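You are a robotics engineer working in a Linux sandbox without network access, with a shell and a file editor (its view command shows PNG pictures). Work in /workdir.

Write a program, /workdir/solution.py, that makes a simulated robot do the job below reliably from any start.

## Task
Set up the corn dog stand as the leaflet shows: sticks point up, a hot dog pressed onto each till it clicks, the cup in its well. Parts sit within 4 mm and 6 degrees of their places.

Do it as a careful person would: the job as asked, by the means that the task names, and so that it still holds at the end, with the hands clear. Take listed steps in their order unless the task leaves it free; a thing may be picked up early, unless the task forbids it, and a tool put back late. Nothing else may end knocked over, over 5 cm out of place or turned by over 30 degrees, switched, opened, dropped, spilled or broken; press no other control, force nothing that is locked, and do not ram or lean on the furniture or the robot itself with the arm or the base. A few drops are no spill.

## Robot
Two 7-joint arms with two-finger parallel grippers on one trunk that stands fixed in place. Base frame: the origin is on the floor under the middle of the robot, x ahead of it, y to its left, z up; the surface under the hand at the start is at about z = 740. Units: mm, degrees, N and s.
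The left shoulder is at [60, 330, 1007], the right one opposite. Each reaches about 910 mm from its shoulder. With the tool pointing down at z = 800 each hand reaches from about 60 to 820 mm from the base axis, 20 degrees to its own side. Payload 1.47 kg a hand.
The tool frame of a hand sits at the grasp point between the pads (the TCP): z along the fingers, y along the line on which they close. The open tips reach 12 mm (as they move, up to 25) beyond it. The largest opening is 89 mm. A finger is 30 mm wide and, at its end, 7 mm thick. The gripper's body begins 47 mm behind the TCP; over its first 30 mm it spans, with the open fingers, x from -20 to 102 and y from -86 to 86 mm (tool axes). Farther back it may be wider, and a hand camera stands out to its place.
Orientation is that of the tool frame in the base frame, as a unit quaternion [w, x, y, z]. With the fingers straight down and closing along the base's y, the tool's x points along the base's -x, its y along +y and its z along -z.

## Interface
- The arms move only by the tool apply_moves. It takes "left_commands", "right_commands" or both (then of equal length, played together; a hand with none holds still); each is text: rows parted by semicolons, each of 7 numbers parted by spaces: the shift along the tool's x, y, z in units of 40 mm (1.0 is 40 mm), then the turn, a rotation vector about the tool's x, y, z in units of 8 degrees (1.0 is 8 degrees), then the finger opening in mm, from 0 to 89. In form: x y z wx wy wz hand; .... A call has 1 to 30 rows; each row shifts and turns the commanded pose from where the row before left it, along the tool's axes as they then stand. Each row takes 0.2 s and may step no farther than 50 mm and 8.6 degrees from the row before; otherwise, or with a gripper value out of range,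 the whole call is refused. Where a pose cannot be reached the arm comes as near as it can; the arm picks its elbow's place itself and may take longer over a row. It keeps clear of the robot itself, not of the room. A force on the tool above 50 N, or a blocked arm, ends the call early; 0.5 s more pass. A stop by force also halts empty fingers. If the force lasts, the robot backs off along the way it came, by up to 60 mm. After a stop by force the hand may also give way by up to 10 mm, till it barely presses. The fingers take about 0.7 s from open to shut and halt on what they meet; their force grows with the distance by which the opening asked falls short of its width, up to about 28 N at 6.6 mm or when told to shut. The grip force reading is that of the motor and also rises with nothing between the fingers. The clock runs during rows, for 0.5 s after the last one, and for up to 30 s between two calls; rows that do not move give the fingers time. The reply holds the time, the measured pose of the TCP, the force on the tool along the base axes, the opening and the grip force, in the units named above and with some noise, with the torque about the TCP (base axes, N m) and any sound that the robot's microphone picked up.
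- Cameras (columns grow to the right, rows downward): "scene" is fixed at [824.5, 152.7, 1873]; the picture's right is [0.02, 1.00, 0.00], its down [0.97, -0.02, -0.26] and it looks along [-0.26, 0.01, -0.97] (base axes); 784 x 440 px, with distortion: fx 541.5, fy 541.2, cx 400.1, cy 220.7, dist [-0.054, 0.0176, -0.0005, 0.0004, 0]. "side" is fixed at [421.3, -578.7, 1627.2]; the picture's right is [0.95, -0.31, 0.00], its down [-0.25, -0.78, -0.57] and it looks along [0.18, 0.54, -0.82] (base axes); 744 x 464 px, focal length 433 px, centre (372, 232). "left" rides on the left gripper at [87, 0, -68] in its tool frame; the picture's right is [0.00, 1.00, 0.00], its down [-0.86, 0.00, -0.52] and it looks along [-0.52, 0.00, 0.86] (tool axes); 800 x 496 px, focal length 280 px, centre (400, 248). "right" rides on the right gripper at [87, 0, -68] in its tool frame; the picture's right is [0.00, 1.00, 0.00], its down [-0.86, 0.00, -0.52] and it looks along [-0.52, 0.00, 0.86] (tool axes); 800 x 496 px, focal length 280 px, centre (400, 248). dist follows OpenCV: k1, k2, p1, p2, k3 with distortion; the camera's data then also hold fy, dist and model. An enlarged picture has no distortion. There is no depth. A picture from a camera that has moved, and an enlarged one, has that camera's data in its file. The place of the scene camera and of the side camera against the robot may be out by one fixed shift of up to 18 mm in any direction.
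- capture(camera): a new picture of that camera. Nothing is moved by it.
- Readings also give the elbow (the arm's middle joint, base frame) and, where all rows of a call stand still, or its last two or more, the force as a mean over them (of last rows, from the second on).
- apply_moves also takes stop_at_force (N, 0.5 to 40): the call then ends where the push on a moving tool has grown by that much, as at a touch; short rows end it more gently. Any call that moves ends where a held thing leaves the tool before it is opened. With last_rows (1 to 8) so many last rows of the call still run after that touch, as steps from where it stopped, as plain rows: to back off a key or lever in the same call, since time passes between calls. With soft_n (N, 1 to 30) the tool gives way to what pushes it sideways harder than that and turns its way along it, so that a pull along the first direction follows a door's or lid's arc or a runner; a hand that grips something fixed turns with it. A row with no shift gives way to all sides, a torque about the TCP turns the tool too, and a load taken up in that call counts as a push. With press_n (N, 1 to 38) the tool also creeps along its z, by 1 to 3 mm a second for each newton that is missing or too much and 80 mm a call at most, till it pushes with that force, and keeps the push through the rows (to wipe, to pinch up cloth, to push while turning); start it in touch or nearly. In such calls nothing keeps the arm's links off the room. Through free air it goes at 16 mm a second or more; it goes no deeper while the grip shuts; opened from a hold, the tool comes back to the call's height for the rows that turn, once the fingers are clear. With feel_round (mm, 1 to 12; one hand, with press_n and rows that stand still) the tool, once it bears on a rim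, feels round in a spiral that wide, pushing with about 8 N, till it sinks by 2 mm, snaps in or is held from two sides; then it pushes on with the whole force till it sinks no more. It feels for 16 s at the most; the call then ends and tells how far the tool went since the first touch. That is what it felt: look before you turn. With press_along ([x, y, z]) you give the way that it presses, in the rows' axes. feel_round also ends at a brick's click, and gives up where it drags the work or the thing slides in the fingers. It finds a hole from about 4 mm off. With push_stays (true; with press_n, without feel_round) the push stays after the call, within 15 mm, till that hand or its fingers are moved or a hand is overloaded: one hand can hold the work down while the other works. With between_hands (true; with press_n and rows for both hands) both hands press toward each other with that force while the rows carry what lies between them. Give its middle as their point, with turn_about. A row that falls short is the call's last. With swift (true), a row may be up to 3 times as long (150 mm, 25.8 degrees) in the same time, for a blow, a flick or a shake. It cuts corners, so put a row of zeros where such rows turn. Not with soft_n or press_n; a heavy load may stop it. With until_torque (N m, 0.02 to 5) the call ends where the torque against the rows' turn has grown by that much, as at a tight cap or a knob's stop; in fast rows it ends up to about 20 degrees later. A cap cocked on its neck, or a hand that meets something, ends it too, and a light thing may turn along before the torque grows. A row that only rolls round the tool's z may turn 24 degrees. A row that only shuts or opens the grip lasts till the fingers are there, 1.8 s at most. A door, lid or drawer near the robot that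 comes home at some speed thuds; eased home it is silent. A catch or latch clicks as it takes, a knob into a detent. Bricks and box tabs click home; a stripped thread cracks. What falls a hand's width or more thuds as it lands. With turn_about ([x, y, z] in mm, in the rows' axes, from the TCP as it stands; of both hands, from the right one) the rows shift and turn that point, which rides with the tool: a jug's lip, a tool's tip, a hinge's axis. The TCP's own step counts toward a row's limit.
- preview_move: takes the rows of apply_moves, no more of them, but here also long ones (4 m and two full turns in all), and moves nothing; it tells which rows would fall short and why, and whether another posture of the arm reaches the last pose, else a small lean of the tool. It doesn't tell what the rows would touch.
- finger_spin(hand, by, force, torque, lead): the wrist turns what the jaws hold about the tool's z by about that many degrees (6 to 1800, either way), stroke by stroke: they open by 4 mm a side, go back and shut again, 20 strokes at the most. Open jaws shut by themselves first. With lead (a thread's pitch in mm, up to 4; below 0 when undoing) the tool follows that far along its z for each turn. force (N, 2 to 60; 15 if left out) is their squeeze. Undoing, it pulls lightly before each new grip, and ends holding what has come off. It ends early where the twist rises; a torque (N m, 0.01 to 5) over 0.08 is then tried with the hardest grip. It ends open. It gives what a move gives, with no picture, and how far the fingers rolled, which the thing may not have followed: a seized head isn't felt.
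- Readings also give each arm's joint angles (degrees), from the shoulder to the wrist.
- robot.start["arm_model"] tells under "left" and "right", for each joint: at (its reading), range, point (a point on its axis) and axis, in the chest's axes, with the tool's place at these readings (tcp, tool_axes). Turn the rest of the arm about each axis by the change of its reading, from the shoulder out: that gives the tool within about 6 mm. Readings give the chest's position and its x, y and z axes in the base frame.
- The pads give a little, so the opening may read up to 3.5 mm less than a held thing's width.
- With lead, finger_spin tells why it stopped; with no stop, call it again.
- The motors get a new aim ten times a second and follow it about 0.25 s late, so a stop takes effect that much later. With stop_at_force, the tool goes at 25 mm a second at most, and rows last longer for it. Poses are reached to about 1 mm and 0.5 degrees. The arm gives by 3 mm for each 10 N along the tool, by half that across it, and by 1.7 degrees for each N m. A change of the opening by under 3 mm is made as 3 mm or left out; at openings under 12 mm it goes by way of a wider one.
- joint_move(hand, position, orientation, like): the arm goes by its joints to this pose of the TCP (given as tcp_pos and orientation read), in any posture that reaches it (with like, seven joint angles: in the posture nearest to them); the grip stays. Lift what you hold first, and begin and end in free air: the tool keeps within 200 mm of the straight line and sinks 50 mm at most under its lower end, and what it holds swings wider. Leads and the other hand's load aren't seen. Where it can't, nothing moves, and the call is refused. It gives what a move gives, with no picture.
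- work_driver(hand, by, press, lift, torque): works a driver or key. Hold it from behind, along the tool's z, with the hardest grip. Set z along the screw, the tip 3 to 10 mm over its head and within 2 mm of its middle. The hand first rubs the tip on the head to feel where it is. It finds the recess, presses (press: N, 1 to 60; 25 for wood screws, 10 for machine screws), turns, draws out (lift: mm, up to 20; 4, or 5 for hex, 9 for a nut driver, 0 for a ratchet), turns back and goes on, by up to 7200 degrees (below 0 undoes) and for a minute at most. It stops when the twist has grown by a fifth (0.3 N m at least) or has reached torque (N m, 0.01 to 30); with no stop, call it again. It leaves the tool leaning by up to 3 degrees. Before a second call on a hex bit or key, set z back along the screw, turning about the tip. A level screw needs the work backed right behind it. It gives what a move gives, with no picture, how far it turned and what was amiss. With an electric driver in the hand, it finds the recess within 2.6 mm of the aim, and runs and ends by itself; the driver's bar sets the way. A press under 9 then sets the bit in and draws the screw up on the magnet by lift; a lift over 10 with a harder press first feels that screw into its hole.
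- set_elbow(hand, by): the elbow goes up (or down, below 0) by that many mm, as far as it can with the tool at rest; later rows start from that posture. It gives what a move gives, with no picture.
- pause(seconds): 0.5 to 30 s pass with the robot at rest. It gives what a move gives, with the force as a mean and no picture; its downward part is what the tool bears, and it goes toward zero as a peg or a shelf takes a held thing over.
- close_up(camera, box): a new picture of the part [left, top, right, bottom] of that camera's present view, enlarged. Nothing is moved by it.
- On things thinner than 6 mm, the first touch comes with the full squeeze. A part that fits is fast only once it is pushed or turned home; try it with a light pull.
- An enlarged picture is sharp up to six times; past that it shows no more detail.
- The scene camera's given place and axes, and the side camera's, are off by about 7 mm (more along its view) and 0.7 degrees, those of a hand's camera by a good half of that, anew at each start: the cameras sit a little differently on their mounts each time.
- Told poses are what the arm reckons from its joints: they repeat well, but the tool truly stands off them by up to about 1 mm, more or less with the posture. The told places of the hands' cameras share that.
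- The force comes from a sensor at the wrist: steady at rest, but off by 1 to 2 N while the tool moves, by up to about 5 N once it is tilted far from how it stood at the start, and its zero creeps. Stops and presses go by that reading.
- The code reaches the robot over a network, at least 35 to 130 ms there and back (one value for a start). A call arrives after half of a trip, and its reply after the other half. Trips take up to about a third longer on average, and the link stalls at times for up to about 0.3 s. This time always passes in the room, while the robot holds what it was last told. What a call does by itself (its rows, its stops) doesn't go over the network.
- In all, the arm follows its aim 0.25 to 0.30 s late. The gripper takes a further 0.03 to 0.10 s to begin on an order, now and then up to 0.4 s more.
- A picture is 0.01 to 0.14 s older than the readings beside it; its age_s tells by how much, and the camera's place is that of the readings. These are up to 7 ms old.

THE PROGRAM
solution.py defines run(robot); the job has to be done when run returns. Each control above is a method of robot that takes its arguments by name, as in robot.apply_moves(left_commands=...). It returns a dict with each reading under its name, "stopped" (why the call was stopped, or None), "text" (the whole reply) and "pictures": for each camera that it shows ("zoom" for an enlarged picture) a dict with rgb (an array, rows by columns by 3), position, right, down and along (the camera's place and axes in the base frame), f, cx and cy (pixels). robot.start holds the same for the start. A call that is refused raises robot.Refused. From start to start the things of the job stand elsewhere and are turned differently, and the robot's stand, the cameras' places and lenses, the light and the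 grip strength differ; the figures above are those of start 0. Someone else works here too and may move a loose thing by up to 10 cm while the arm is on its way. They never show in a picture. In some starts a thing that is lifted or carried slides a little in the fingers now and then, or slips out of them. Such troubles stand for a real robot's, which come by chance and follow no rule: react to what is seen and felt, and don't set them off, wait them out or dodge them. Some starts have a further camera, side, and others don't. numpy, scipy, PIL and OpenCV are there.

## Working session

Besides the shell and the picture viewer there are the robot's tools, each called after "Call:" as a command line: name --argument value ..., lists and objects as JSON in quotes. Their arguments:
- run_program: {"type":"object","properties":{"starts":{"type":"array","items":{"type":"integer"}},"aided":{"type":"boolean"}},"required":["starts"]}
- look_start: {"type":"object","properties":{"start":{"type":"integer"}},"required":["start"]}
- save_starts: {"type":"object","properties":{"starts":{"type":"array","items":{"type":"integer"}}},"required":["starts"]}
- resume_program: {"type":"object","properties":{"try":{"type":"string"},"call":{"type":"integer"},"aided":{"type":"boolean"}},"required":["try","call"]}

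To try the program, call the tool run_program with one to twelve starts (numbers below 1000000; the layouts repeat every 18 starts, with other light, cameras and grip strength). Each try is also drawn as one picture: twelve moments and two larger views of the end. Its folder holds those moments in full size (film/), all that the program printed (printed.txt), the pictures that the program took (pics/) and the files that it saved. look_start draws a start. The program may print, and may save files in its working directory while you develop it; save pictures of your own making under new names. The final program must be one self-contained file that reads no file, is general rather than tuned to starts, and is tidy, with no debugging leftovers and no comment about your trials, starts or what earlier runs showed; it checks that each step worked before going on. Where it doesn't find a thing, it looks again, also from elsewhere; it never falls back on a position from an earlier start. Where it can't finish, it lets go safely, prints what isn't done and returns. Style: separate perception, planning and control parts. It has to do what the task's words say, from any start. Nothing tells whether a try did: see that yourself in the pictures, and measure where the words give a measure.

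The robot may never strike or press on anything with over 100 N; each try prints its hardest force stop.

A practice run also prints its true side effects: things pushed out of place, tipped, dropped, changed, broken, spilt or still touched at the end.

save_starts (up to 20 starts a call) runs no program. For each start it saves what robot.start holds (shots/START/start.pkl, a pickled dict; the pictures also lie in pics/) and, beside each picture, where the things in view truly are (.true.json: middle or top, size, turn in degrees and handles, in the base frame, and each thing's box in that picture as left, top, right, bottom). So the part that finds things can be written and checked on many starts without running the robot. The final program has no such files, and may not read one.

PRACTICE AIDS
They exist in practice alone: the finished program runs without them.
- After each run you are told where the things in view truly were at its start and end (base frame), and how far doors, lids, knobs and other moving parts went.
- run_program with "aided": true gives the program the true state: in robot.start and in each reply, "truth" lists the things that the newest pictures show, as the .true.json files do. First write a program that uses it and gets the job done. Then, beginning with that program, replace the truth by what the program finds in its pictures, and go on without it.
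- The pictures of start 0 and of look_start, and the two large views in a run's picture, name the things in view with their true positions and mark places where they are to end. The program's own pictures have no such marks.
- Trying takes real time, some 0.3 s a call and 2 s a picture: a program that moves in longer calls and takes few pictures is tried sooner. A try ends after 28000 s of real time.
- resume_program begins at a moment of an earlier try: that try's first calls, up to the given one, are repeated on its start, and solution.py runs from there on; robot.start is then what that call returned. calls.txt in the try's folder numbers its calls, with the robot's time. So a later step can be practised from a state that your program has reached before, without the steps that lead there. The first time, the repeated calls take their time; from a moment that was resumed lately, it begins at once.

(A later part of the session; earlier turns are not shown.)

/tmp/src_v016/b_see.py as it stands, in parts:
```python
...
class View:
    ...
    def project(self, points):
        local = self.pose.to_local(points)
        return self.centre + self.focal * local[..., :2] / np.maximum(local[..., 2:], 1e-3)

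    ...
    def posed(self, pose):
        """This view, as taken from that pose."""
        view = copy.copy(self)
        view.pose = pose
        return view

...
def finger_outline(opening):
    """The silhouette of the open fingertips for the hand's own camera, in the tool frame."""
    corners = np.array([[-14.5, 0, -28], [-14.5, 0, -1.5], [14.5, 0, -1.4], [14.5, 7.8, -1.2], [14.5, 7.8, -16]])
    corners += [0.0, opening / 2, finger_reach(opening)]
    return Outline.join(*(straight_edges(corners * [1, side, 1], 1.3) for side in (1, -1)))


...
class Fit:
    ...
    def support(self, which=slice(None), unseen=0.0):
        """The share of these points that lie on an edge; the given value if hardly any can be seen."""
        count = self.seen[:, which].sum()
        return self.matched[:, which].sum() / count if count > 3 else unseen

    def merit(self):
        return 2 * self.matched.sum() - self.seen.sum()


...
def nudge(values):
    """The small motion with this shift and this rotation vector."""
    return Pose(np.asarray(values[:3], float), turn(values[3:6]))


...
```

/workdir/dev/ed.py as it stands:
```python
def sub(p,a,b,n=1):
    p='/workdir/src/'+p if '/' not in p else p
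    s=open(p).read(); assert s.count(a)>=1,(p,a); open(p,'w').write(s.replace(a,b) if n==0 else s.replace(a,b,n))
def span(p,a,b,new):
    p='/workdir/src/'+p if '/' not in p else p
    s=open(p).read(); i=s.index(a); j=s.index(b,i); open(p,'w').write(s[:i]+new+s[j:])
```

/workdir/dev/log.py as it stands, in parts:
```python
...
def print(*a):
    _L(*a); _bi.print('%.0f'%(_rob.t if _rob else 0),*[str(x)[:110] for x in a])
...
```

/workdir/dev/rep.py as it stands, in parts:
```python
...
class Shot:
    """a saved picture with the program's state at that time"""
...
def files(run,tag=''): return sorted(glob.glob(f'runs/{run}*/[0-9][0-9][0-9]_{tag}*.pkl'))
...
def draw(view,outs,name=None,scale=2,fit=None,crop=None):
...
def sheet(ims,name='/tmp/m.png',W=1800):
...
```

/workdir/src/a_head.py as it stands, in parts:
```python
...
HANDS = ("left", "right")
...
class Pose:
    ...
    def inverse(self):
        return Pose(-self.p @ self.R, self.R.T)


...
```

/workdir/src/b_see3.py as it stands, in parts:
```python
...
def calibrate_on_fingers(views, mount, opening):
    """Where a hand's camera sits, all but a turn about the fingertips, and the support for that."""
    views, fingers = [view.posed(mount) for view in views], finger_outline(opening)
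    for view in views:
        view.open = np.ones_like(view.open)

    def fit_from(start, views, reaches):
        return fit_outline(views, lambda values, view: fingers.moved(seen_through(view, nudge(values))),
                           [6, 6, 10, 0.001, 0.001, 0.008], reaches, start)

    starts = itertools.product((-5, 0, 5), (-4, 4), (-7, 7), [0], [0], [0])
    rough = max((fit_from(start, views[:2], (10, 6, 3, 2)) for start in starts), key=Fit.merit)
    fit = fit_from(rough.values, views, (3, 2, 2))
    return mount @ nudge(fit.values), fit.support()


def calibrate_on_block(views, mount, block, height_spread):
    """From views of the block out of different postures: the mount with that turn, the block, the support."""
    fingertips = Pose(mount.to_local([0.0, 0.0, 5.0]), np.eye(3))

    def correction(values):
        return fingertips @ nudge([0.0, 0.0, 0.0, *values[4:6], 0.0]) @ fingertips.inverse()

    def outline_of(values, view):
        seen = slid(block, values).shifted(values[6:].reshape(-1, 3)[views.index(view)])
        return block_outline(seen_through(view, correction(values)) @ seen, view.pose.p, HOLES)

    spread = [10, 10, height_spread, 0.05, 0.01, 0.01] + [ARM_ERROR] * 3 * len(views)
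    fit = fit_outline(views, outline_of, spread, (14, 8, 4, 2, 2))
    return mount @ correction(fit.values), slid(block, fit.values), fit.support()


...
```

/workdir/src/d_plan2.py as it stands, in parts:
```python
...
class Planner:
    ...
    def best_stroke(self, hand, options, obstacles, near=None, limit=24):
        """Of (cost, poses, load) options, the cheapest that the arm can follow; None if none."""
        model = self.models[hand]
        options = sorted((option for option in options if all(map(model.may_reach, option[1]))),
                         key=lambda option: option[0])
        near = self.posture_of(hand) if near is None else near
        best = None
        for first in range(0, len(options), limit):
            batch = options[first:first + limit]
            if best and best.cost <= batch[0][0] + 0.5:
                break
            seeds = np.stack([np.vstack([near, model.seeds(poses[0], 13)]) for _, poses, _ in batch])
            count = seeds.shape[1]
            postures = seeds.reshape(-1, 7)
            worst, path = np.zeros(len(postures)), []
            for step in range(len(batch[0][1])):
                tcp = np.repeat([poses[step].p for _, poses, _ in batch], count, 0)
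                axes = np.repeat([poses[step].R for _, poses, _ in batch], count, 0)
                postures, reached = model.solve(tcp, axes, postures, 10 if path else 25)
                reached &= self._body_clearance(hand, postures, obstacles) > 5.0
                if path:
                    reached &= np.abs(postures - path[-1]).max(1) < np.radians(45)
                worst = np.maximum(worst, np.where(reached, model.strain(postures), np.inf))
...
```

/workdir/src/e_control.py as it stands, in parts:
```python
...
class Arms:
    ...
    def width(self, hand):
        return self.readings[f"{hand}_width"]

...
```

Call:
run_program --starts '[50,51,52,53,54,55]' --aided true

```text
start 50: the program ran to its end; ended at 446 s after 210 calls; force stops 0; side effects: none; picture: runs/017_start50/film.png
truly, at the start (base frame, mm): skewer block middle [593.0, -104.0, 758.0], turned -89.0 degrees; pointed stick middle [637.0, 171.0, 761.0], turned -176.0 degrees; pointed stick middle [680.0, 174.0, 761.0], turned -176.0 degrees; pointed stick middle [723.0, 177.0, 761.0], turned -176.0 degrees; pointed stick middle [766.0, 179.0, 761.0], turned -176.0 degrees; pointed stick middle [809.0, 182.0, 761.0], turned -176.0 degrees; pointed stick middle [852.0, 185.0, 761.0], turned -176.0 degrees; dipping cup middle [857.0, -226.0, 805.0], turned -169.0 degrees; hot dog middle [501.0, -409.0, 760.0], turned 177.0 degrees; hot dog middle [544.0, -413.0, 760.0], turned 177.0 degrees; hot dog middle [587.0, -417.0, 760.0], turned 177.0 degrees; hot dog middle [629.0, -421.0, 760.0], turned 177.0 degrees; hot dog middle [672.0, -425.0, 760.0], turned 177.0 degrees; hot dog middle [715.0, -428.0, 760.0], turned 177.0 degrees; ribbed board middle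 [608.0, -419.0, 750.0], turned -95.0 degrees
truly, at the end (base frame, mm): skewer block middle [593.0, -104.0, 758.0], turned -89.0 degrees; pointed stick middle [608.0, -255.0, 779.0], turned -167.0 degrees; pointed stick middle [680.0, 174.0, 761.0], turned -176.0 degrees; pointed stick middle [723.0, 177.0, 761.0], turned -176.0 degrees; pointed stick middle [766.0, 179.0, 761.0], turned -176.0 degrees; pointed stick middle [809.0, 182.0, 761.0], turned -176.0 degrees; pointed stick middle [852.0, 185.0, 761.0], turned -176.0 degrees; dipping cup middle [857.0, -226.0, 805.0], turned -169.0 degrees; hot dog middle [501.0, -409.0, 760.0], turned 177.0 degrees; hot dog middle [544.0, -413.0, 760.0], turned 177.0 degrees; hot dog middle [587.0, -417.0, 760.0], turned 177.0 degrees; hot dog middle [629.0, -421.0, 760.0], turned 177.0 degrees; hot dog middle [672.0, -425.0, 760.0], turned 177.0 degrees; hot dog middle [715.0, -428.0, 760.0], turned 177.0 degrees
137 Setback: the stick isn't in the fingers.
152 stand [] 0
207 Setback: the stick isn't where it was.
263 Setback: the stick isn't where it was.
322 Setback: the stick isn't where it was.
381 Setback: the stick isn't where it was.
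439 Setback: the stick isn't where it was.
439 Not finished: a step failed again and again. Not set in: 6 stick(s), 6 hot dog(s), 1 cup(s); not pressed home:

start 51: the program ran to its end; ended at 343 s after 199 calls; force stops 0; side effects: none; picture: runs/017_start51/film.png
truly, at the start (base frame, mm): skewer block middle [616.0, 3.0, 758.0], turned 66.0 degrees; pointed stick middle [550.0, 336.0, 761.0], turned 175.0 degrees; pointed stick middle [593.0, 332.0, 761.0], turned 175.0 degrees; pointed stick middle [635.0, 328.0, 761.0], turned 175.0 degrees; pointed stick middle [678.0, 324.0, 761.0], turned 175.0 degrees; pointed stick middle [721.0, 320.0, 761.0], turned 175.0 degrees; pointed stick middle [764.0, 316.0, 761.0], turned 175.0 degrees; dipping cup middle [805.0, 73.0, 805.0], turned -142.0 degrees; hot dog middle [587.0, -412.0, 760.0], turned -147.0 degrees; hot dog middle [624.0, -390.0, 760.0], turned -147.0 degrees; hot dog middle [661.0, -368.0, 760.0], turned -147.0 degrees; hot dog middle [698.0, -346.0, 760.0], turned -147.0 degrees; hot dog middle [735.0, -324.0, 760.0], turned -147.0 degrees; hot dog middle [772.0, -303.0, 760.0], turned -147.0 degrees; ribbed board middle [680.0, -357.0, 750.0], turned -60.0 degrees
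truly, at the end (base frame, mm): skewer block middle [616.0, 3.0, 758.0], turned 66.0 degrees; pointed stick middle [553.0, -138.0, 821.0], turned -94.0 degrees; pointed stick middle [572.0, -96.0, 821.0], turned -94.0 degrees; pointed stick middle [591.0, -54.0, 821.0], turned -95.0 degrees; pointed stick middle [763.0, 2.0, 743.0], turned 172.0 degrees; pointed stick middle [610.0, -12.0, 821.0], turned -100.0 degrees; pointed stick middle [628.0, 29.0, 821.0], turned -100.0 degrees; dipping cup middle [805.0, 73.0, 805.0], turned -142.0 degrees; hot dog middle [587.0, -412.0, 760.0], turned -147.0 degrees; hot dog middle [624.0, -390.0, 760.0], turned -147.0 degrees; hot dog middle [661.0, -368.0, 760.0], turned -147.0 degrees; hot dog middle [698.0, -346.0, 760.0], turned -147.0 degrees; hot dog middle [735.0, -324.0, 760.0], turned -147.0 degrees; hot dog middle [772.0, -303.0, 760.0], turned -147.0 degrees; muffin middle [525.0, -880.0, 756.0], turned -40.0 degrees
173 Setback: the stick isn't in the fingers.
188 stand [] 3
298 Setback: the stick isn't in the fingers.
313 stand [] 5
343 Not finished: neither hand can take a stick. Not set in: 1 stick(s), 6 hot dog(s), 1 cup(s); not pressed home:

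start 52: the program ran to its end; ended at 401 s after 230 calls; force stops 0; side effects: none; picture: runs/017_start52/film.png
truly, at the start (base frame, mm): skewer block middle [604.0, 85.0, 758.0], turned 88.0 degrees; pointed stick middle [466.0, 363.0, 761.0], turned -162.0 degrees; pointed stick middle [507.0, 376.0, 761.0], turned -162.0 degrees; pointed stick middle [548.0, 389.0, 761.0], turned -162.0 degrees; pointed stick middle [589.0, 402.0, 761.0], turned -162.0 degrees; pointed stick middle [630.0, 415.0, 761.0], turned -162.0 degrees; pointed stick middle [671.0, 427.0, 761.0], turned -162.0 degrees; dipping cup middle [712.0, 91.0, 805.0], turned -176.0 degrees; hot dog middle [426.0, -186.0, 760.0], turned 175.0 degrees; hot dog middle [468.0, -191.0, 760.0], turned 175.0 degrees; hot dog middle [511.0, -196.0, 760.0], turned 175.0 degrees; hot dog middle [554.0, -202.0, 760.0], turned 175.0 degrees; hot dog middle [596.0, -207.0, 760.0], turned 175.0 degrees; hot dog middle [639.0, -212.0, 760.0], turned 175.0 degrees; ribbed board middle [532.0, -199.0, 750.0], turned -97.0 degrees; stick rest middle [568.0, 395.0, 751.0], turned -73.0 degrees
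truly, at the end (base frame, mm): skewer block middle [604.0, 85.0, 758.0], turned 88.0 degrees; pointed stick middle [599.0, -71.0, 821.0], turned 93.0 degrees; pointed stick middle [618.0, -96.0, 779.0], turned 23.0 degrees; pointed stick middle [600.0, -26.0, 821.0], turned -91.0 degrees; pointed stick middle [603.0, 22.0, 821.0], turned -81.0 degrees; pointed stick middle [604.0, 68.0, 821.0], turned -92.0 degrees; pointed stick middle [605.0, 114.0, 821.0], turned -112.0 degrees; dipping cup middle [712.0, 91.0, 805.0], turned -176.0 degrees; hot dog middle [427.0, -186.0, 760.0], turned 175.0 degrees; hot dog middle [470.0, -191.0, 760.0], turned 175.0 degrees; hot dog middle [512.0, -196.0, 760.0], turned 175.0 degrees; hot dog middle [555.0, -202.0, 760.0], turned 175.0 degrees; hot dog middle [598.0, -207.0, 760.0], turned 175.0 degrees; hot dog middle [640.0, -212.0, 761.0], turned 173.0 degrees; muffin middle [425.0, -780.0, 756.0], turned -40.0 degrees; muffin middle [510.0, -770.0, 756.0], turned 10.0 degrees
99 Setback: the stick isn't in the fingers.
113 stand [] 0
205 Setback: the stick isn't in the fingers.
220 stand [] 1
401 Not finished: neither hand can take a stick. Not set in: 1 stick(s), 6 hot dog(s), 1 cup(s); not pressed home:

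start 53: the program ran to its end; ended at 348 s after 197 calls; force stops 0; side effects: none; picture: runs/017_start53/film.png
truly, at the start (base frame, mm): skewer block middle [463.0, -120.0, 758.0], turned -98.0 degrees; pointed stick middle [434.0, 214.0, 761.0], turned -179.0 degrees; pointed stick middle [477.0, 214.0, 761.0], turned -179.0 degrees; pointed stick middle [520.0, 214.0, 761.0], turned -179.0 degrees; pointed stick middle [563.0, 215.0, 761.0], turned -179.0 degrees; pointed stick middle [606.0, 215.0, 761.0], turned -179.0 degrees; pointed stick middle [649.0, 216.0, 761.0], turned -179.0 degrees; dipping cup middle [591.0, -187.0, 805.0], turned -31.0 degrees; hot dog middle [437.0, -395.0, 760.0], turned -178.0 degrees; hot dog middle [480.0, -395.0, 760.0], turned -178.0 degrees; hot dog middle [523.0, -395.0, 760.0], turned -178.0 degrees; hot dog middle [566.0, -395.0, 760.0], turned -178.0 degrees; hot dog middle [609.0, -395.0, 760.0], turned -178.0 degrees; hot dog middle [652.0, -395.0, 760.0], turned -178.0 degrees; ribbed board middle [545.0, -395.0, 750.0], turned -90.0 degrees; stick rest middle [541.0, 215.0, 751.0], turned -89.0 degrees
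truly, at the end (base frame, mm): skewer block middle [463.0, -120.0, 758.0], turned -98.0 degrees; pointed stick middle [434.0, 214.0, 761.0], turned -179.0 degrees; pointed stick middle [477.0, 214.0, 761.0], turned -179.0 degrees; pointed stick middle [520.0, 214.0, 761.0], turned -179.0 degrees; pointed stick middle [563.0, 215.0, 761.0], turned -179.0 degrees; pointed stick middle [606.0, 215.0, 761.0], turned -179.0 degrees; pointed stick middle [649.0, 216.0, 761.0], turned -179.0 degrees; dipping cup middle [591.0, -187.0, 805.0], turned -31.0 degrees; hot dog middle [437.0, -395.0, 760.0], turned -178.0 degrees; hot dog middle [480.0, -395.0, 760.0], turned -178.0 degrees; hot dog middle [523.0, -395.0, 760.0], turned -178.0 degrees; hot dog middle [566.0, -395.0, 760.0], turned -178.0 degrees; hot dog middle [609.0, -395.0, 760.0], turned -178.0 degrees; hot dog middle [652.0, -395.0, 760.0], turned -178.0 degrees; ribbed board middle [545.0, -395.0, 750.0], turned -90.0 degrees
58 Setback: the left camera doesn't show its fingers.
131 Setback: the left camera doesn't show its fingers.
173 Setback: the left camera doesn't show its fingers.
275 Setback: the left camera doesn't show its fingers.
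319 Setback: the left camera doesn't show its fingers.
342 Setback: the left camera doesn't show its fingers.
342 Not finished: a step failed again and again. Not set in: 6 stick(s), 6 hot dog(s), 1 cup(s); not pressed home:

start 54: the program ran to its end; ended at 1169 s after 734 calls; force stops 0; side effects: none; picture: runs/017_start54/film.png
truly, at the start (base frame, mm): skewer block middle [615.0, 90.0, 758.0], turned -15.0 degrees; pointed stick middle [577.0, 349.0, 761.0], turned 170.0 degrees; pointed stick middle [619.0, 342.0, 761.0], turned 170.0 degrees; pointed stick middle [661.0, 334.0, 761.0], turned 170.0 degrees; pointed stick middle [703.0, 326.0, 761.0], turned 170.0 degrees; pointed stick middle [746.0, 318.0, 761.0], turned 170.0 degrees; pointed stick middle [788.0, 310.0, 761.0], turned 170.0 degrees; dipping cup middle [485.0, -142.0, 805.0], turned 123.0 degrees; hot dog middle [466.0, -344.0, 760.0], turned -165.0 degrees; hot dog middle [508.0, -334.0, 760.0], turned -165.0 degrees; hot dog middle [550.0, -325.0, 760.0], turned -165.0 degrees; hot dog middle [592.0, -315.0, 760.0], turned -165.0 degrees; hot dog middle [633.0, -306.0, 760.0], turned -165.0 degrees; hot dog middle [675.0, -296.0, 760.0], turned -165.0 degrees; ribbed board middle [571.0, -320.0, 750.0], turned -77.0 degrees
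truly, at the end (base frame, mm): skewer block middle [615.0, 90.0, 758.0], turned -15.0 degrees; pointed stick middle [205.0, 99.0, 49.0], turned -67.0 degrees; pointed stick middle [688.0, 70.0, 821.0], turned -76.0 degrees; pointed stick middle [643.0, 82.0, 821.0], turned -86.0 degrees; pointed stick middle [599.0, 94.0, 821.0], turned 13.0 degrees; pointed stick middle [555.0, 107.0, 821.0], turned 65.0 degrees; pointed stick middle [510.0, 119.0, 821.0], turned -90.0 degrees; dipping cup middle [485.0, -142.0, 805.0], turned 123.0 degrees; hot dog middle [466.0, -344.0, 760.0], turned -165.0 degrees; hot dog middle [508.0, -334.0, 760.0], turned -165.0 degrees; hot dog middle [550.0, -325.0, 760.0], turned -165.0 degrees; hot dog middle [592.0, -315.0, 760.0], turned -165.0 degrees; hot dog middle [633.0, -306.0, 760.0], turned -165.0 degrees; hot dog middle [675.0, -296.0, 760.0], turned -165.0 degrees; muffin middle [475.0, -830.0, 756.0], turned -40.0 degrees; muffin middle [560.0, -820.0, 756.0], turned 10.0 degrees
105 Setback: the stick isn't in the fingers.
117 stand [] 0
352 Setback: the stick doesn't go in.
374 stand [] 2
548 Setback: the stick doesn't go in.
570 stand [] 2
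741 Setback: the stick doesn't go in.
763 stand [] 3
869 stand [] 5
921 Setback: the stick isn't in the fingers.
935 stand [] 5
963 Setback: the right hand has nowhere to look from.
1046 Setback: no loose stick is to be seen.
1112 Setback: no loose stick is to be seen.
1135 Setback: the right hand has nowhere to look from.
1163 Setback: the right hand has nowhere to look from.
1163 Not finished: a step failed again and again. Not set in: 1 stick(s), 6 hot dog(s), 1 cup(s); not pressed home:

start 55: the program ran to its end; ended at 404 s after 225 calls; force stops 0; side effects: none; picture: runs/017_start55/film.png
truly, at the start (base frame, mm): skewer block middle [721.0, 38.0, 758.0], turned -73.0 degrees; pointed stick middle [593.0, 342.0, 761.0], turned 178.0 degrees; pointed stick middle [636.0, 340.0, 761.0], turned 178.0 degrees; pointed stick middle [679.0, 339.0, 761.0], turned 178.0 degrees; pointed stick middle [722.0, 337.0, 761.0], turned 178.0 degrees; pointed stick middle [765.0, 336.0, 761.0], turned 178.0 degrees; pointed stick middle [808.0, 334.0, 761.0], turned 178.0 degrees; dipping cup middle [511.0, -111.0, 805.0], turned -170.0 degrees; hot dog middle [573.0, -246.0, 760.0], turned -176.0 degrees; hot dog middle [616.0, -245.0, 760.0], turned -176.0 degrees; hot dog middle [659.0, -244.0, 760.0], turned -176.0 degrees; hot dog middle [702.0, -243.0, 760.0], turned -176.0 degrees; hot dog middle [745.0, -242.0, 760.0], turned -176.0 degrees; hot dog middle [788.0, -241.0, 760.0], turned -176.0 degrees; muffin middle [525.0, -830.0, 756.0], turned -40.0 degrees; muffin middle [610.0, -820.0, 756.0], turned 10.0 degrees
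truly, at the end (base frame, mm): skewer block middle [721.0, 38.0, 758.0], turned -73.0 degrees; pointed stick middle [743.0, -34.0, 821.0], turned -73.0 degrees; pointed stick middle [682.0, 234.0, 743.0], turned 103.0 degrees; pointed stick middle [730.0, 10.0, 821.0], turned -74.0 degrees; pointed stick middle [716.0, 54.0, 821.0], turned -63.0 degrees; pointed stick middle [703.0, 99.0, 821.0], turned -89.0 degrees; pointed stick middle [689.0, 143.0, 821.0], turned -102.0 degrees; dipping cup middle [511.0, -111.0, 805.0], turned -170.0 degrees; hot dog middle [573.0, -246.0, 760.0], turned -176.0 degrees; hot dog middle [616.0, -245.0, 760.0], turned -176.0 degrees; hot dog middle [659.0, -244.0, 760.0], turned -176.0 degrees; hot dog middle [702.0, -243.0, 760.0], turned -176.0 degrees; hot dog middle [745.0, -242.0, 760.0], turned -176.0 degrees; hot dog middle [788.0, -241.0, 760.0], turned -176.0 degrees; muffin middle [525.0, -830.0, 756.0], turned -40.0 degrees
185 Setback: the stick can't be set in as it is held.
245 Setback: the stick isn't in the fingers.
404 Not finished: neither hand can take a stick. Not set in: 1 stick(s), 6 hot dog(s), 1 cup(s); not pressed home:
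```

```bash
cd /workdir && grep -n "calibrate_on" runs/017_start53/log.txt | cut -c1-140; grep -h "calibrate_on_fingers" runs/01[567]*/log.txt | awk '{print $NF}' | sort | tr '\n' ' '; sed -n 120,135p src/b_see.py; sed -n 186,258p src/b_see.py; cat > /tmp/t.py <<'E'
exec(open('/workdir/dev/rep.py').read())
run='017_start53'
S=[s for s in (Shot(run,f) for f in files(run,'calibrate')) if s.camera=='left'][:4]
m0=S[0].cameras.mounts['left']; w=S[0].arms.width('left')
m,sup=calibrate_on_fingers([s.view for s in S],m0,w); d=m0.inverse()@m; print(sup,d.p,np.round(Rotation.from_matrix(d.R).as_rotvec()*57.3,2))
ims=[]
for s in S[:3]:
    v=s.view.posed(m); v.open=np.ones_like(v.open); o=finger_outline(w); ims.append(draw(v,[o],scale=2,crop=[200,200,600,496]))
sheet(ims[:2],W=1620)
E
OMP_NUM_THREADS=1 python /tmp/t.py
```

```text
17:        . calibrate_on_fingers [ 89.2  -1.9 -73.1] 89.8 | 1.00  
19:        . calibrate_on_block [ 89.7  -2.4 -72.6] 89.7 | [ 463.3 -120.9  776.3] -97.7 | 0.99  
20:        . calibrate_on_block [ 89.6  -2.4 -72.6] 89.7 | [ 463.3 -120.9  776.2] 82.3 | 0.70  
21:        . calibrate_on_block [ 89.7  -2.4 -72.6] 89.7 | [ 463.3 -120.9  776. ] -97.7 | 0.99  
75:        . calibrate_on_fingers [ 80.6  -1.7 -58.6] 90.6 | 0.51  
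167:        . calibrate_on_fingers [ 80.4  -0.7 -59.9] 91.2 | 0.55  
243:        . calibrate_on_fingers [ 80.5  -0.9 -59.6] 91.1 | 0.52  
350:        . calibrate_on_fingers [ 80.9  -5.9 -57.8] 90.2 | 0.58  
426:        . calibrate_on_fingers [ 80.5  -1.1 -59.2] 90.9 | 0.50  
449:        . calibrate_on_fingers [ 80.5  -1.1 -59.3] 90.9 | 0.50  
0.50 0.50 0.51 0.52 0.55 0.58 0.94 0.97 0.97 0.97 0.97 0.97 0.97 0.97 0.98 0.98 0.98 0.98 0.98 0.98 0.98 0.99 0.99 0.99 0.99 0.99 0.99 0.99 0.99 0.99 0.99 0.99 0.99 0.99 0.99 0.99 0.99 1.00 1.00 1.00 1.00 1.00 1.00 1.00 1.00 1.00 1.00 1.00 1.00 1.00 1.00 1.00 1.00 1.00 1.00 1.00 1.00 def rectangle_outline(length, width, z):
    corners = np.array([[1, 1, 0], [-1, 1, 0], [-1, -1, 0], [1, -1, 0], [1, 1, 0]])
    return straight_edges(corners * [length / 2, width / 2, 0] + z * UP, 5.0)


def finger_outline(opening):
    """The silhouette of the open fingertips for the hand's own camera, in the tool frame."""
    corners = np.array([[-14.5, 0, -28], [-14.5, 0, -1.5], [14.5, 0, -1.4], [14.5, 7.8, -1.2], [14.5, 7.8, -16]])
    corners += [0.0, opening / 2, finger_reach(opening)]
    return Outline.join(*(straight_edges(corners * [1, side, 1], 1.3) for side in (1, -1)))


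def ring_outline(centre, radius, count):
    spokes = np.column_stack([circle(count), np.zeros(count)])
    return Outline(centre + radius * spokes, np.cross(UP, spokes), np.ones(count, bool))



def in_picture(view, outline):
    """The outline's pixels, its normals there, and which of its points can be seen."""
    pixels = view.project(outline.points)
    planes = np.cross(outline.tangents, outline.points - view.pose.p) @ view.pose.R
    return pixels, unit(planes[:, :2] + 1e-9), outline.shown & view.sees(outline.points)


def nearest_edges(view, pixels, normals, reach):
    """Along each normal, how far off the best edge within reach lies, and its contrast."""
    offsets = np.arange(-reach - 2.5, reach + 2.6, 0.5)
    lines = pixels[:, None] + offsets[:, None] * normals[:, None]
    beside = (normals[:, ::-1] * [1, -1])[:, None]
    colours = sum(sample(view.rgb, lines + step * beside) for step in (-1.0, 0.0, 1.0)) / 3
    slope = 2 * np.sqrt((ndimage.gaussian_filter1d(colours, 1.6, 1, order=1) ** 2).mean(2))
    before, here, after = slope[:, 4:-6], slope[:, 5:-5], slope[:, 6:-4]
    offsets = offsets[5:-5]
    merit = here * np.exp(-(offsets / reach) ** 2) * ((here > before) & (here >= after))
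    best = np.arange(len(pixels)), merit.argmax(1)
    bend = np.minimum(before - 2 * here + after, -1e-6)[best]
    offset = offsets[best[1]] + np.clip(0.25 * (before - after)[best] / bend, -0.25, 0.25)
    return offset, here[best] * (merit[best] > 0)


@dataclass
class Fit:
    values: np.ndarray
    seen: np.ndarray        # for each view and each point of the outline: could it be seen
    matched: np.ndarray     # and does an edge run through it

    def support(self, which=slice(None), unseen=0.0):
        """The share of these points that lie on an edge; the given value if hardly any can be seen."""
        count = self.seen[:, which].sum()
        return self.matched[:, which].sum() / count if count > 3 else unseen

    def merit(self):
        return 2 * self.matched.sum() - self.seen.sum()


def fit_outline(views, outline_of, spread, reaches, start=None):
    """The values for which outline_of(values, view) runs along the pictures' edges.

    The values are expected to be 0 give or take spread; edges are sought within each reach (pixels)
    in turn.
    """
    spread = np.asarray(spread, float)
    values = np.zeros(len(spread)) if start is None else np.array(start, float)

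    def pixels_at(trial):
        return np.vstack([view.project(outline_of(trial, view).points) for view in views])

    for reach in reaches:
        found = []
        for view in views:
            pixels, normals, seen = in_picture(view, outline_of(values, view))
            found.append((pixels, normals, seen, *nearest_edges(view, pixels, normals, reach)))
        pixels, normals, seen, offsets, contrast = (np.concatenate(column) for column in zip(*found))
        steps = np.diag(spread * 1e-3)
        slopes = np.column_stack([((pixels_at(values + step) - pixels) * normals).sum(1) for step in steps]) * 1e3
        trust = seen * np.clip(contrast / EDGE_CONTRAST - 0.5, 0.0, 1.0)
        change, misfit = np.zeros(len(spread)), offsets
        for tolerance in np.geomspace(reach, max(0.5, reach / 6), 6):
            weights = trust / (1 + (misfit / tolerance) ** 2) ** 2
            normal = slopes.T @ (weights[:, None] * slopes) + np.eye(len(spread))
            change = np.linalg.solve(normal, slopes.T @ (weights * offsets) - values / spread)
            misfit = offsets - slopes @ change
        values = values + change * spread
    slack = 1.0 if len(views) == 1 else 1.5      # views from different postures agree a little less
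    matched = seen & (contrast > EDGE_CONTRAST) & (np.abs(misfit) < slack)
    return Fit(values, seen.reshape(len(views), -1), matched.reshape(len(views), -1))


0.5073529411764706 [-1.2  0.7 11.3] [0.  0.  0.6]
```

View /tmp/m.png

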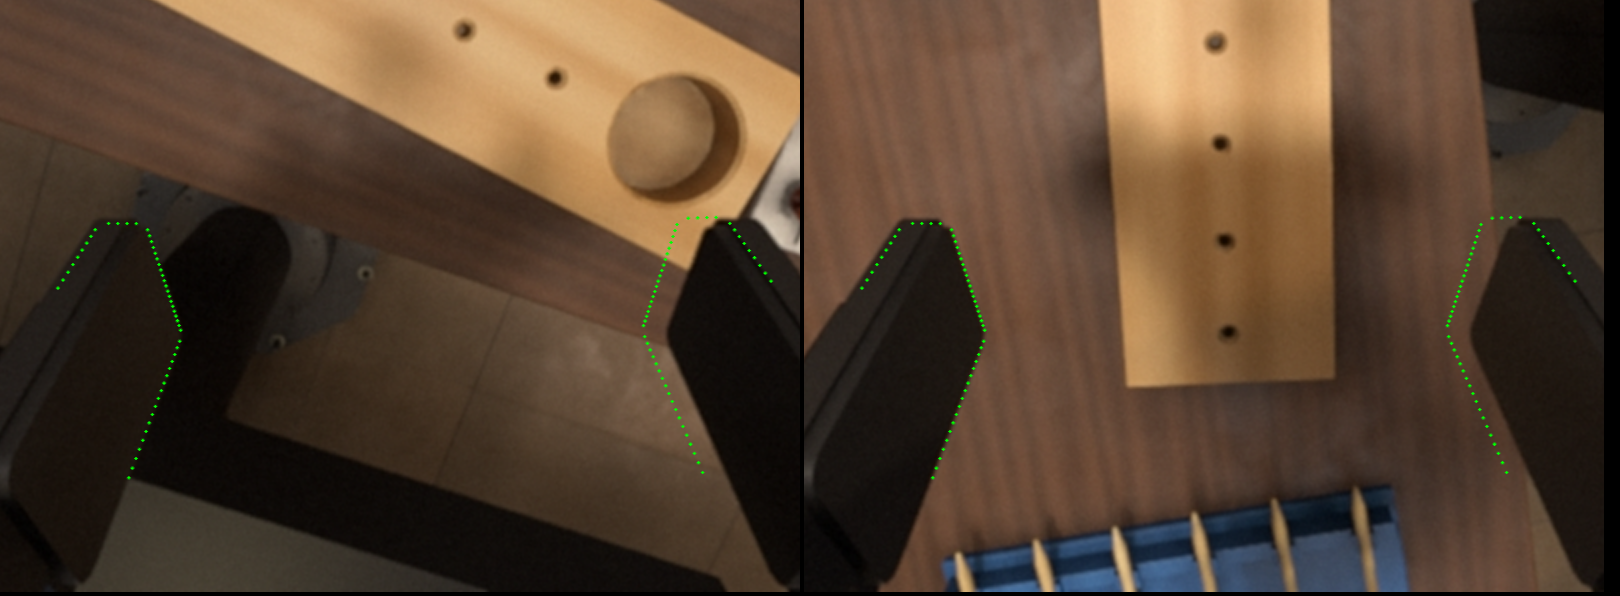

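```bash
cd /workdir && python - <<'E'
exec(open('dev/ed.py').read())
span('b_see3.py','    starts = itertools.product((-5, 0, 5)','    return mount @ nudge(fit.values), fit.support()','''    best = None
    for depths in ((-7, 7), (-17, 17), (0, -26, 26)):
        starts = itertools.product((-8, -3, 3, 8), (-4, 4), depths, [0], [0], [0])
        rough = max((fit_from(start, views[:2], (10, 6, 3, 2)) for start in starts), key=Fit.merit)
        fit = fit_from(rough.values, views, (3, 2, 2))
        best = fit if not best or fit.merit() > best.merit() else best
        if best.support() > 0.88:
            break
''')
sub('b_see3.py','    return mount @ nudge(fit.values), fit.support()','    return mount @ nudge(best.values), best.support()')
E
cat > /tmp/t.py <<'E'
exec(open('/workdir/dev/rep.py').read())
for run in sorted(os.listdir('runs')):
    if run[:3] not in ('015','016','017'): continue
    o=[]
    for h in HANDS:
        S=[s for s in (Shot(run,f) for f in files(run,'calibrate')[:8]) if s.camera==h][:4]
        m0=S[0].cameras.mounts[h]; w=S[0].arms.width(h); t=time.process_time()
        m,sup=calibrate_on_fingers([s.view for s in S],m0,w); d=m0.inverse()@m; o.append('%.2f %s %.1fs'%(sup,d.p,time.process_time()-t))
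    print(run,*o)
E
OMP_NUM_THREADS=1 python /tmp/t.py
```

```text
015_start18 0.97 [-1.5  3.2 -8.8] 0.2s 0.99 [-0.1 -0.3 -2.8] 0.1s
015_start21 1.00 [-0.8  2.8  3.3] 0.2s 1.00 [-0.9 -2.2 -2.3] 0.2s
015_start22 0.98 [ 2.6  2.8 -0.7] 0.1s 0.98 [ 0.4 -6.  -2.8] 0.2s
015_start25 0.99 [ -2.4  -1.3 -10.1] 0.1s 1.00 [-0.5 -0.6 -6. ] 0.1s
015_start26 0.97 [ 0.6  1.6 -0.4] 0.2s 1.00 [2.1 1.7 2.6] 0.1s
015_start27 1.00 [-3.  -2.9 -8.8] 0.1s 1.00 [ 4.1 -1.  -5. ] 0.2s
015_start29 0.98 [-1.8  4.4 10.6] 0.1s 0.99 [-1.  -1.2 -0.6] 0.1s
015_start31 0.98 [-0.3 -4.7  6.8] 0.2s 0.98 [-4.3 -4.   0.2] 0.1s
015_start32 0.99 [-1.5  5.2  5.7] 0.1s 0.97 [ 3.3  4.5 -2.4] 0.1s
015_start33 0.99 [1.3 0.4 3.6] 0.1s 0.99 [ 2.5 -2.   5.5] 0.1s
015_start34 1.00 [-1.9  1.2 -3.6] 0.1s 0.98 [ 2.1 -1.3 -0.3] 0.1s
015_start35 1.00 [ 1.6 -1.7 -3.4] 0.1s 1.00 [ 3.2  1.4 -4.3] 0.1s
016_start37 0.99 [ 6.7  7.6 -0.8] 0.2s 1.00 [-4.2  2.2  1.5] 0.1s
016_start38 0.99 [ 2.7 -0.1  0.1] 0.1s 0.99 [-3.2 -0.9 -3.9] 0.2s
016_start41 0.97 [-1.   1.6 -2.6] 0.1s 0.97 [ 1.8 -8.7 -4.2] 0.1s
016_start42 0.99 [-0.6  1.1 -0.1] 0.1s 1.00 [-1.4 -3.8 -4.6] 0.1s
016_start44 0.99 [ 0.9 -4.8  1. ] 0.1s 0.99 [-2.1 -1.2 -6.1] 0.1s
016_start45 1.00 [-1.9 -0.3 -3.1] 0.1s 0.99 [-0.1  3.1 -5. ] 0.1s
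016_start46 0.99 [ 0.3 -1.8  1.7] 0.2s 1.00 [ 1.5  1.  -3.4] 0.1s
016_start48 0.97 [ 1.5 -0.2  3.1] 0.1s 1.00 [-3.5  5.  14.2] 0.3s
017_start50 1.00 [ 1.8 -0.8 -3.4] 0.1s 0.97 [2.2 0.4 7.4] 0.1s
017_start51 0.99 [-0.1  4.4  7.3] 0.1s 0.97 [ 5.8 -0.5  7.8] 0.1s
017_start52 1.00 [-6.6 -0.8  2.3] 0.1s 0.99 [-3.4 -0.4  1.8] 0.1s
017_start53 0.97 [-3.5  2.1 16.3] 0.3s 1.00 [-3.2 -0.1 -5.1] 0.1s
017_start54 0.94 [ -2.   -0.2 -13.3] 0.1s 1.00 [ -0.5  -2.4 -13.7] 0.1s
017_start55 1.00 [0.3 2.2 3.9] 0.1s 1.00 [-0.3 -3.1 -1.5] 0.4s
```

```bash
cd /workdir && python - <<'E'
exec(open('dev/ed.py').read())
span('b_see3.py','    best = None\n    for depths','\n\ndef calibrate_on_block','''    starts = itertools.product((-9, -3, 3, 9), (-9, -3, 3, 9), (-22, -11, 0, 11, 22), [0], [0], [0])
    rough = max((fit_from(start, views[:2], (10, 6, 3, 2)) for start in starts), key=Fit.merit)
    fit = fit_from(rough.values, views, (3, 2, 2))
    return mount @ nudge(fit.values), fit.support()
''')
E
OMP_NUM_THREADS=1 python /tmp/t.py | awk '{print $2,$(NF/2+1)}' | tr '\n' ' ' | cut -c1-400; OMP_NUM_THREADS=1 python /tmp/t.py | grep -c "0\.[0-8][0-9] \["; for s in 50 51 52 55; do echo "--- $s"; grep -n "DROP\|Setback\|measure_stray\|foot_ev\|Not fin\|lying None\|CHOOSE" runs/017_start$s/log.txt | awk '/DROP/{f=1} f' | cut -c1-200 | sed 's/  */ /g' | head -24; done
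```

```text
0.97 0.7s 1.00 0.6s 0.98 0.7s 0.99 0.6s 0.97 0.7s 1.00 1.00 0.98 0.6s 0.98 0.7s 0.99 0.97 0.99 0.99 1.00 0.98 1.00 0.6s 0.99 0.6s 0.99 0.7s 0.97 0.97 0.99 0.6s 0.99 ] 1.00 0.99 0.99 0.6s 0.97 0.6s 1.00 0.7s 0.99 0.98 1.00 0.6s 0.97 0.6s 0.94 0.8s 1.00 0.6s 
0
--- 50
155:!! DROP stick [ 585.3 -176.4 894.2]
160:Setback: the stick isn't in the fingers.
186: . foot_evidence -2.67 74/74 11/11 11/11 0/0 v[-0.6 -0.2 0.6 -0. 0. -1.2] 
189: . foot_evidence -2.33 74/74 11/11 11/11 0/0 v[-0.6 -0.1 0.7 0. 0. -1.8] 
192: . foot_evidence -2.67 71/74 11/11 11/11 0/0 v[-0.5 -0.3 0.6 0. 0. -1.5] 
195: . foot_evidence -2.67 74/74 11/11 11/11 0/0 v[-0.7 0.1 0.6 0. 0. -1.5] 
198: . foot_evidence -1.67 71/74 11/11 11/11 0/0 v[-0.4 -0.3 0.7 0.1 0. -2.2] 
206: . measure_stray None 74/148 4/22 21/22 0/0 v[ 35.1 1.2 -8.2 -0.1 -25.7 -0.2] (1.8s)
217: . measure_stray stick mid [ 621.9 -316.1 780.2] ax [ 12. -56. 1.] g0.99 err [ 13.9 -61.1 1.2] tilt 90 110/148 14/22 18/22 0/0 v[37.3 -0.4 11.9 -1.5 1.3 -0.8] (1.8s)
218: . foot_evidence 0.33 44/74 8/11 5/11 0/0 v[ 0. -0.3 8. -0.9 -0. 0.2] 
219: . foot_evidence 0.17 42/74 10/11 8/11 0/0 v[ 0.1 -0.1 2.2 -0.4 -0. -0.5] 
222: . foot_evidence 0.50 43/74 5/11 8/11 0/0 v[-0.3 -0.5 10.5 -0.8 0. 0. ] 
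223: . measure_lying None 46/74 6/11 7/11 0/0 v[-0.2 0. -6.5 -0.3 -0. -0.4] 
225:== CHOOSE stick right [ 621.9 -316.1 780.2] direct True cost 1.1 lean 40 foot [72.8 0. 79.2] (2.0s)
229: . measure_lying None 49/74 2/11 4/11 0/0 v[-0.1 0.3 -0.8 -0.5 -0. 0.1] 
230:Setback: the stick isn't where it was.
242: . foot_evidence -2.33 74/74 11/11 11/11 0/0 v[-0.6 -0.2 7.9 -0. 0. -1. ] 
245: . foot_evidence -2.33 74/74 11/11 11/11 0/0 v[-0.5 -0.1 0.7 0.1 0. -2. ] 
248: . foot_evidence -2.50 72/74 11/11 11/11 0/0 v[-0.6 -0.4 0.5 0. 0. -1.5] 
251: . foot_evidence -2.17 74/74 11/11 11/11 0/0 v[-0.6 0.1 6.9 -0.1 0. -1.4] 
254: . foot_evidence -2.67 72/74 11/11 11/11 0/0 v[-0.4 -0.3 0.6 0.1 0. -3. ] 
263: . measure_stray None 77/148 2/22 17/22 0/0 v[36.5 1.5 5.5 0. 21.4 0.3] (1.9s)
274: . measure_stray stick mid [ 615. -286.3 780.5] ax [-13. 56. -2.] g0.99 err [ 7. -31.3 1.5] tilt 90 117/148 14/22 11/22 0/0 v[38.1 -0.4 9.7 -0.8 1.5 -1.3] (1.8s)
275: . foot_evidence -1.33 50/74 10/11 8/11 0/0 v[ 0.2 -0.3 1.1 -0.2 0. -0.6] 
--- 51
208:!! DROP stick [619.6 165.7 886.5]
214:Setback: the stick isn't in the fingers.
244: . foot_evidence -2.50 74/74 11/11 11/11 0/0 v[ 0.1 0. 1.2 0. -0. -0.6] 
246: . measure_lying None 68/74 9/11 0/11 0/0 v[-0.1 -1.1 10.9 0.7 -0. -1.3] 
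248: . foot_evidence 2.33 65/74 2/11 11/11 0/0 v[-0. 0. 1.3 -0. 0. -0.4] 
256: . measure_stray stick mid [435.5 137.7 744.3] ax [-17. -55. -0.] g0.98 err [ 0.5 -1.3 1.3] tilt 90 148/148 22/22 22/22 0/0 v[ 1.4 -0.6 7.4 -1.1 -0.2 -2.2] (1.9s)
257: . foot_evidence 2.17 69/74 3/11 11/11 0/0 v[-0.1 -0.1 1. -0. 0. -1.2] 
258: . foot_evidence 1.50 70/74 7/11 10/11 0/0 v[-0.3 1.1 -0. 0.1 0. -0.5] 
261:== CHOOSE stick left [720.6 320.3 761. ] direct True cost 0.9 lean 40 foot [65.1 0. 76.6] (2.0s)
285:== CHOOSE stick left [763.8 316.2 760.9] direct True cost 1.4 lean 40 foot [65.1 0. 76.6] (2.2s)
308:== CHOOSE stick left [435.4 137.7 743. ] direct True cost 9.2 lean 9 foot [93.8 0. 39.9] (1.6s)
325:Setback: the stick isn't in the fingers.
363: . measure_stray stick mid [762.1 1.6 746.5] ax [ -8. -57. -1.] g0.96 err [-0.9 -0.4 3.5] tilt 90 148/148 21/22 19/22 0/0 v[ 3.6 0.2 1.2 -0. -0.8 -4.2] (1.8s)
364: . foot_evidence 0.67 68/74 9/11 5/11 0/0 v[-0.3 0. 7.9 -0.2 0. -2.3] 
365: . foot_evidence 1.17 71/74 6/11 11/11 0/0 v[-0.3 0.2 0.6 0.3 0. -1.6] 
368:Not finished: neither hand can take a stick. Not set in: 1 stick(s), 6 hot dog(s), 1 cup(s); not pressed home: 0 hot dog(s).
--- 52
133:!! DROP stick [566.9 -38.2 881.5]
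138:Setback: the stick isn't in the fingers.
163: . foot_evidence -2.33 74/74 11/11 11/11 0/0 v[-0.5 -0.1 0.7 0. 0. -1.5] 
166: . foot_evidence -2.33 74/74 11/11 11/11 0/0 v[-0.3 -0. 8.7 0. 0. -1.4] 
169: . foot_evidence -2.50 74/74 11/11 11/11 0/0 v[-0.3 0.1 1. 0. 0. -1.1] 
172: . foot_evidence -2.83 73/74 11/11 11/11 0/0 v[-0.3 -0.2 0.9 0. 0. -1.4] 
175: . foot_evidence -2.33 70/74 11/11 11/11 0/0 v[-0.4 -0.3 0.7 0. 0. -1.9] 
184: . measure_stray stick mid [ 609.7 -137.1 768.3] ax [ 19. -52. -13.] g0.99 err [-1.3 0.9 1.3] tilt 105 130/148 12/22 11/22 0/0 v[ 25.5 -0.3 6.3 2.4 -13.4 -0.9] (1.8s)
185: . foot_evidence -0.33 56/74 8/11 11/11 0/0 v[-0.2 0.4 -2.3 1.1 0. -0.1] 
186: . foot_evidence -0.33 58/74 3/11 11/11 0/0 v[ 0. 0.1 1.2 -0.4 0. 0.4] 
189: . foot_evidence 0.33 60/74 0/11 11/11 0/0 v[ 0. 0.1 -1. 0.7 -0. 0.5] 
192: . foot_evidence 0.00 55/74 3/11 11/11 0/0 v[ 0.2 0.4 -0.3 1. -0. 0.8] 
196:== CHOOSE stick left [ 610.9 -139. 767.6] direct True cost 0.8 lean 40 foot [72.8 -0. 79.2] (0.7s)
227:== CHOOSE stick left [506.8 375.8 760.5] direct True cost 0.9 lean 40 foot [65.1 0. 74.7] (0.6s)
241:!! DROP stick [588.4 -12.1 887.7]
246:Setback: the stick isn't in the fingers.
272: . foot_evidence -2.67 74/74 11/11 11/11 0/0 v[-0. -0. 1.2 0.1 0. -1.4] 
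274: . measure_lying None 72/74 9/11 0/11 0/0 v[ -0. -0. -19.3 1.3 -0. -1.6] 
276: . foot_evidence 2.33 70/74 1/11 11/11 0/0 v[ 0. 0. -1.4 0. 0. -0.9] 
279: . foot_evidence -2.67 72/74 11/11 11/11 0/0 v[-0.3 -0.1 0.9 -0. 0. -1.3] 
282: . foot_evidence -2.17 72/74 11/11 11/11 0/0 v[-0.3 -0.2 0.9 0.1 0. -2.2] 
291: . measure_stray stick mid [ 647.9 -129.7 717.7] ax [ 21. -53. 9.] g1.00 err [ 29.9 -33.7 -61.3] tilt 90 108/148 16/22 15/22 0/0 v[-25.8 0.1 -3.2 -0.1 9.6 0.1] (1.9s)
292: . foot_evidence 0.83 50/74 9/11 4/11 0/0 v[ 0.1 -0.4 12.3 -0.1 0. 0.5] 
293: . foot_evidence 0.00 27/74 6/11 8/11 0/0 v[ 0.4 0.5 -0.6 0.8 0. 0.4] 
--- 55
264:!! DROP stick [676.2 265.2 823.1]
270:Setback: the stick isn't in the fingers.
286: . foot_evidence -2.50 74/74 11/11 11/11 0/0 v[-0.6 -0.1 0.6 -0. 0. -1.5] 
289: . foot_evidence -2.50 74/74 11/11 11/11 0/0 v[-0.7 0. 0.5 -0.1 0. -2. ] 
292: . foot_evidence -2.33 70/74 11/11 11/11 0/0 v[-0.6 -0.3 0.5 0. 0. -1.8] 
295: . foot_evidence -2.67 68/74 11/11 11/11 0/0 v[-0.5 -0.4 0.6 0.1 0. -2.5] 
301: . measure_stray stick mid [682.2 233.4 743. ] ax [-56. -13. 0.] g0.96 err [ 0.2 -0.6 -0. ] tilt 90 131/148 18/22 22/22 0/0 v[ 0.1 -0.1 -3.7 0.6 0.3 -4. ] (1.9s)
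302: . foot_evidence 1.00 61/74 3/11 11/11 0/0 v[-0.1 -0.3 -0.3 -0.4 -0. -2. ] 
303: . foot_evidence 0.00 42/74 5/11 11/11 0/0 v[-0.2 0.1 2.1 -0.7 -0. -0.5] 
306:== CHOOSE stick left [678. 337.8 760.3] direct True cost 0.8 lean 40 foot [65.1 0. 76.6] (1.6s)
329:== CHOOSE stick left [721.1 336.4 760.4] direct True cost 1.0 lean 40 foot [65.1 0. 74.7] (1.6s)
364:== CHOOSE stick left [764.1 335. 760.4] direct True cost 1.8 lean 40 foot [65.1 -0. 78.6] (2.8s)
387:== CHOOSE stick left [807.2 333.4 760.6] direct True cost 2.7 lean 32 foot [72.1 0. 69. ] (3.2s)
409:Not finished: neither hand can take a stick. Not set in: 1 stick(s), 6 hot dog(s), 1 cup(s); not pressed home: 0 hot dog(s).
```

```bash
cd /workdir && cat > /tmp/t.py <<'E'
exec(open('/workdir/dev/rep.py').read())
ims=[]
for run,k,c in (('017_start50',2,[608,-255,779]),('017_start51',-2,[763,2,743]),('017_start52',2,[618,-96,779]),('017_start55',0,[682,234,743])):
    F=files(run,'stray_rod'); print([f.split('/')[-1][:3] for f in F])
    for f in (F[k],F[k+1]):
        s=Shot(run,f); p=s.view.project(np.array([c],float))[0].astype(int); x=np.clip(p[0]-110,0,580); y=np.clip(p[1]-110,0,276)
        ims.append(draw(s.view,[],scale=2,crop=[x,y,x+220,y+220]))
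sheet(ims,W=1780)
E
OMP_NUM_THREADS=1 python /tmp/t.py
```

```text
['009', '010', '036', '037', '038', '039', '041', '042', '048', '049', '050', '051', '053', '054', '059', '060', '061', '063', '064', '071', '072', '073', '074', '076', '077', '082', '083', '084', '086', '087']
['040', '041', '058', '059']
['027', '028', '045', '046']
['017', '018', '019', '020', '021', '022', '023', '024', '025', '026', '027', '028', '043', '044', '050', '051']
```

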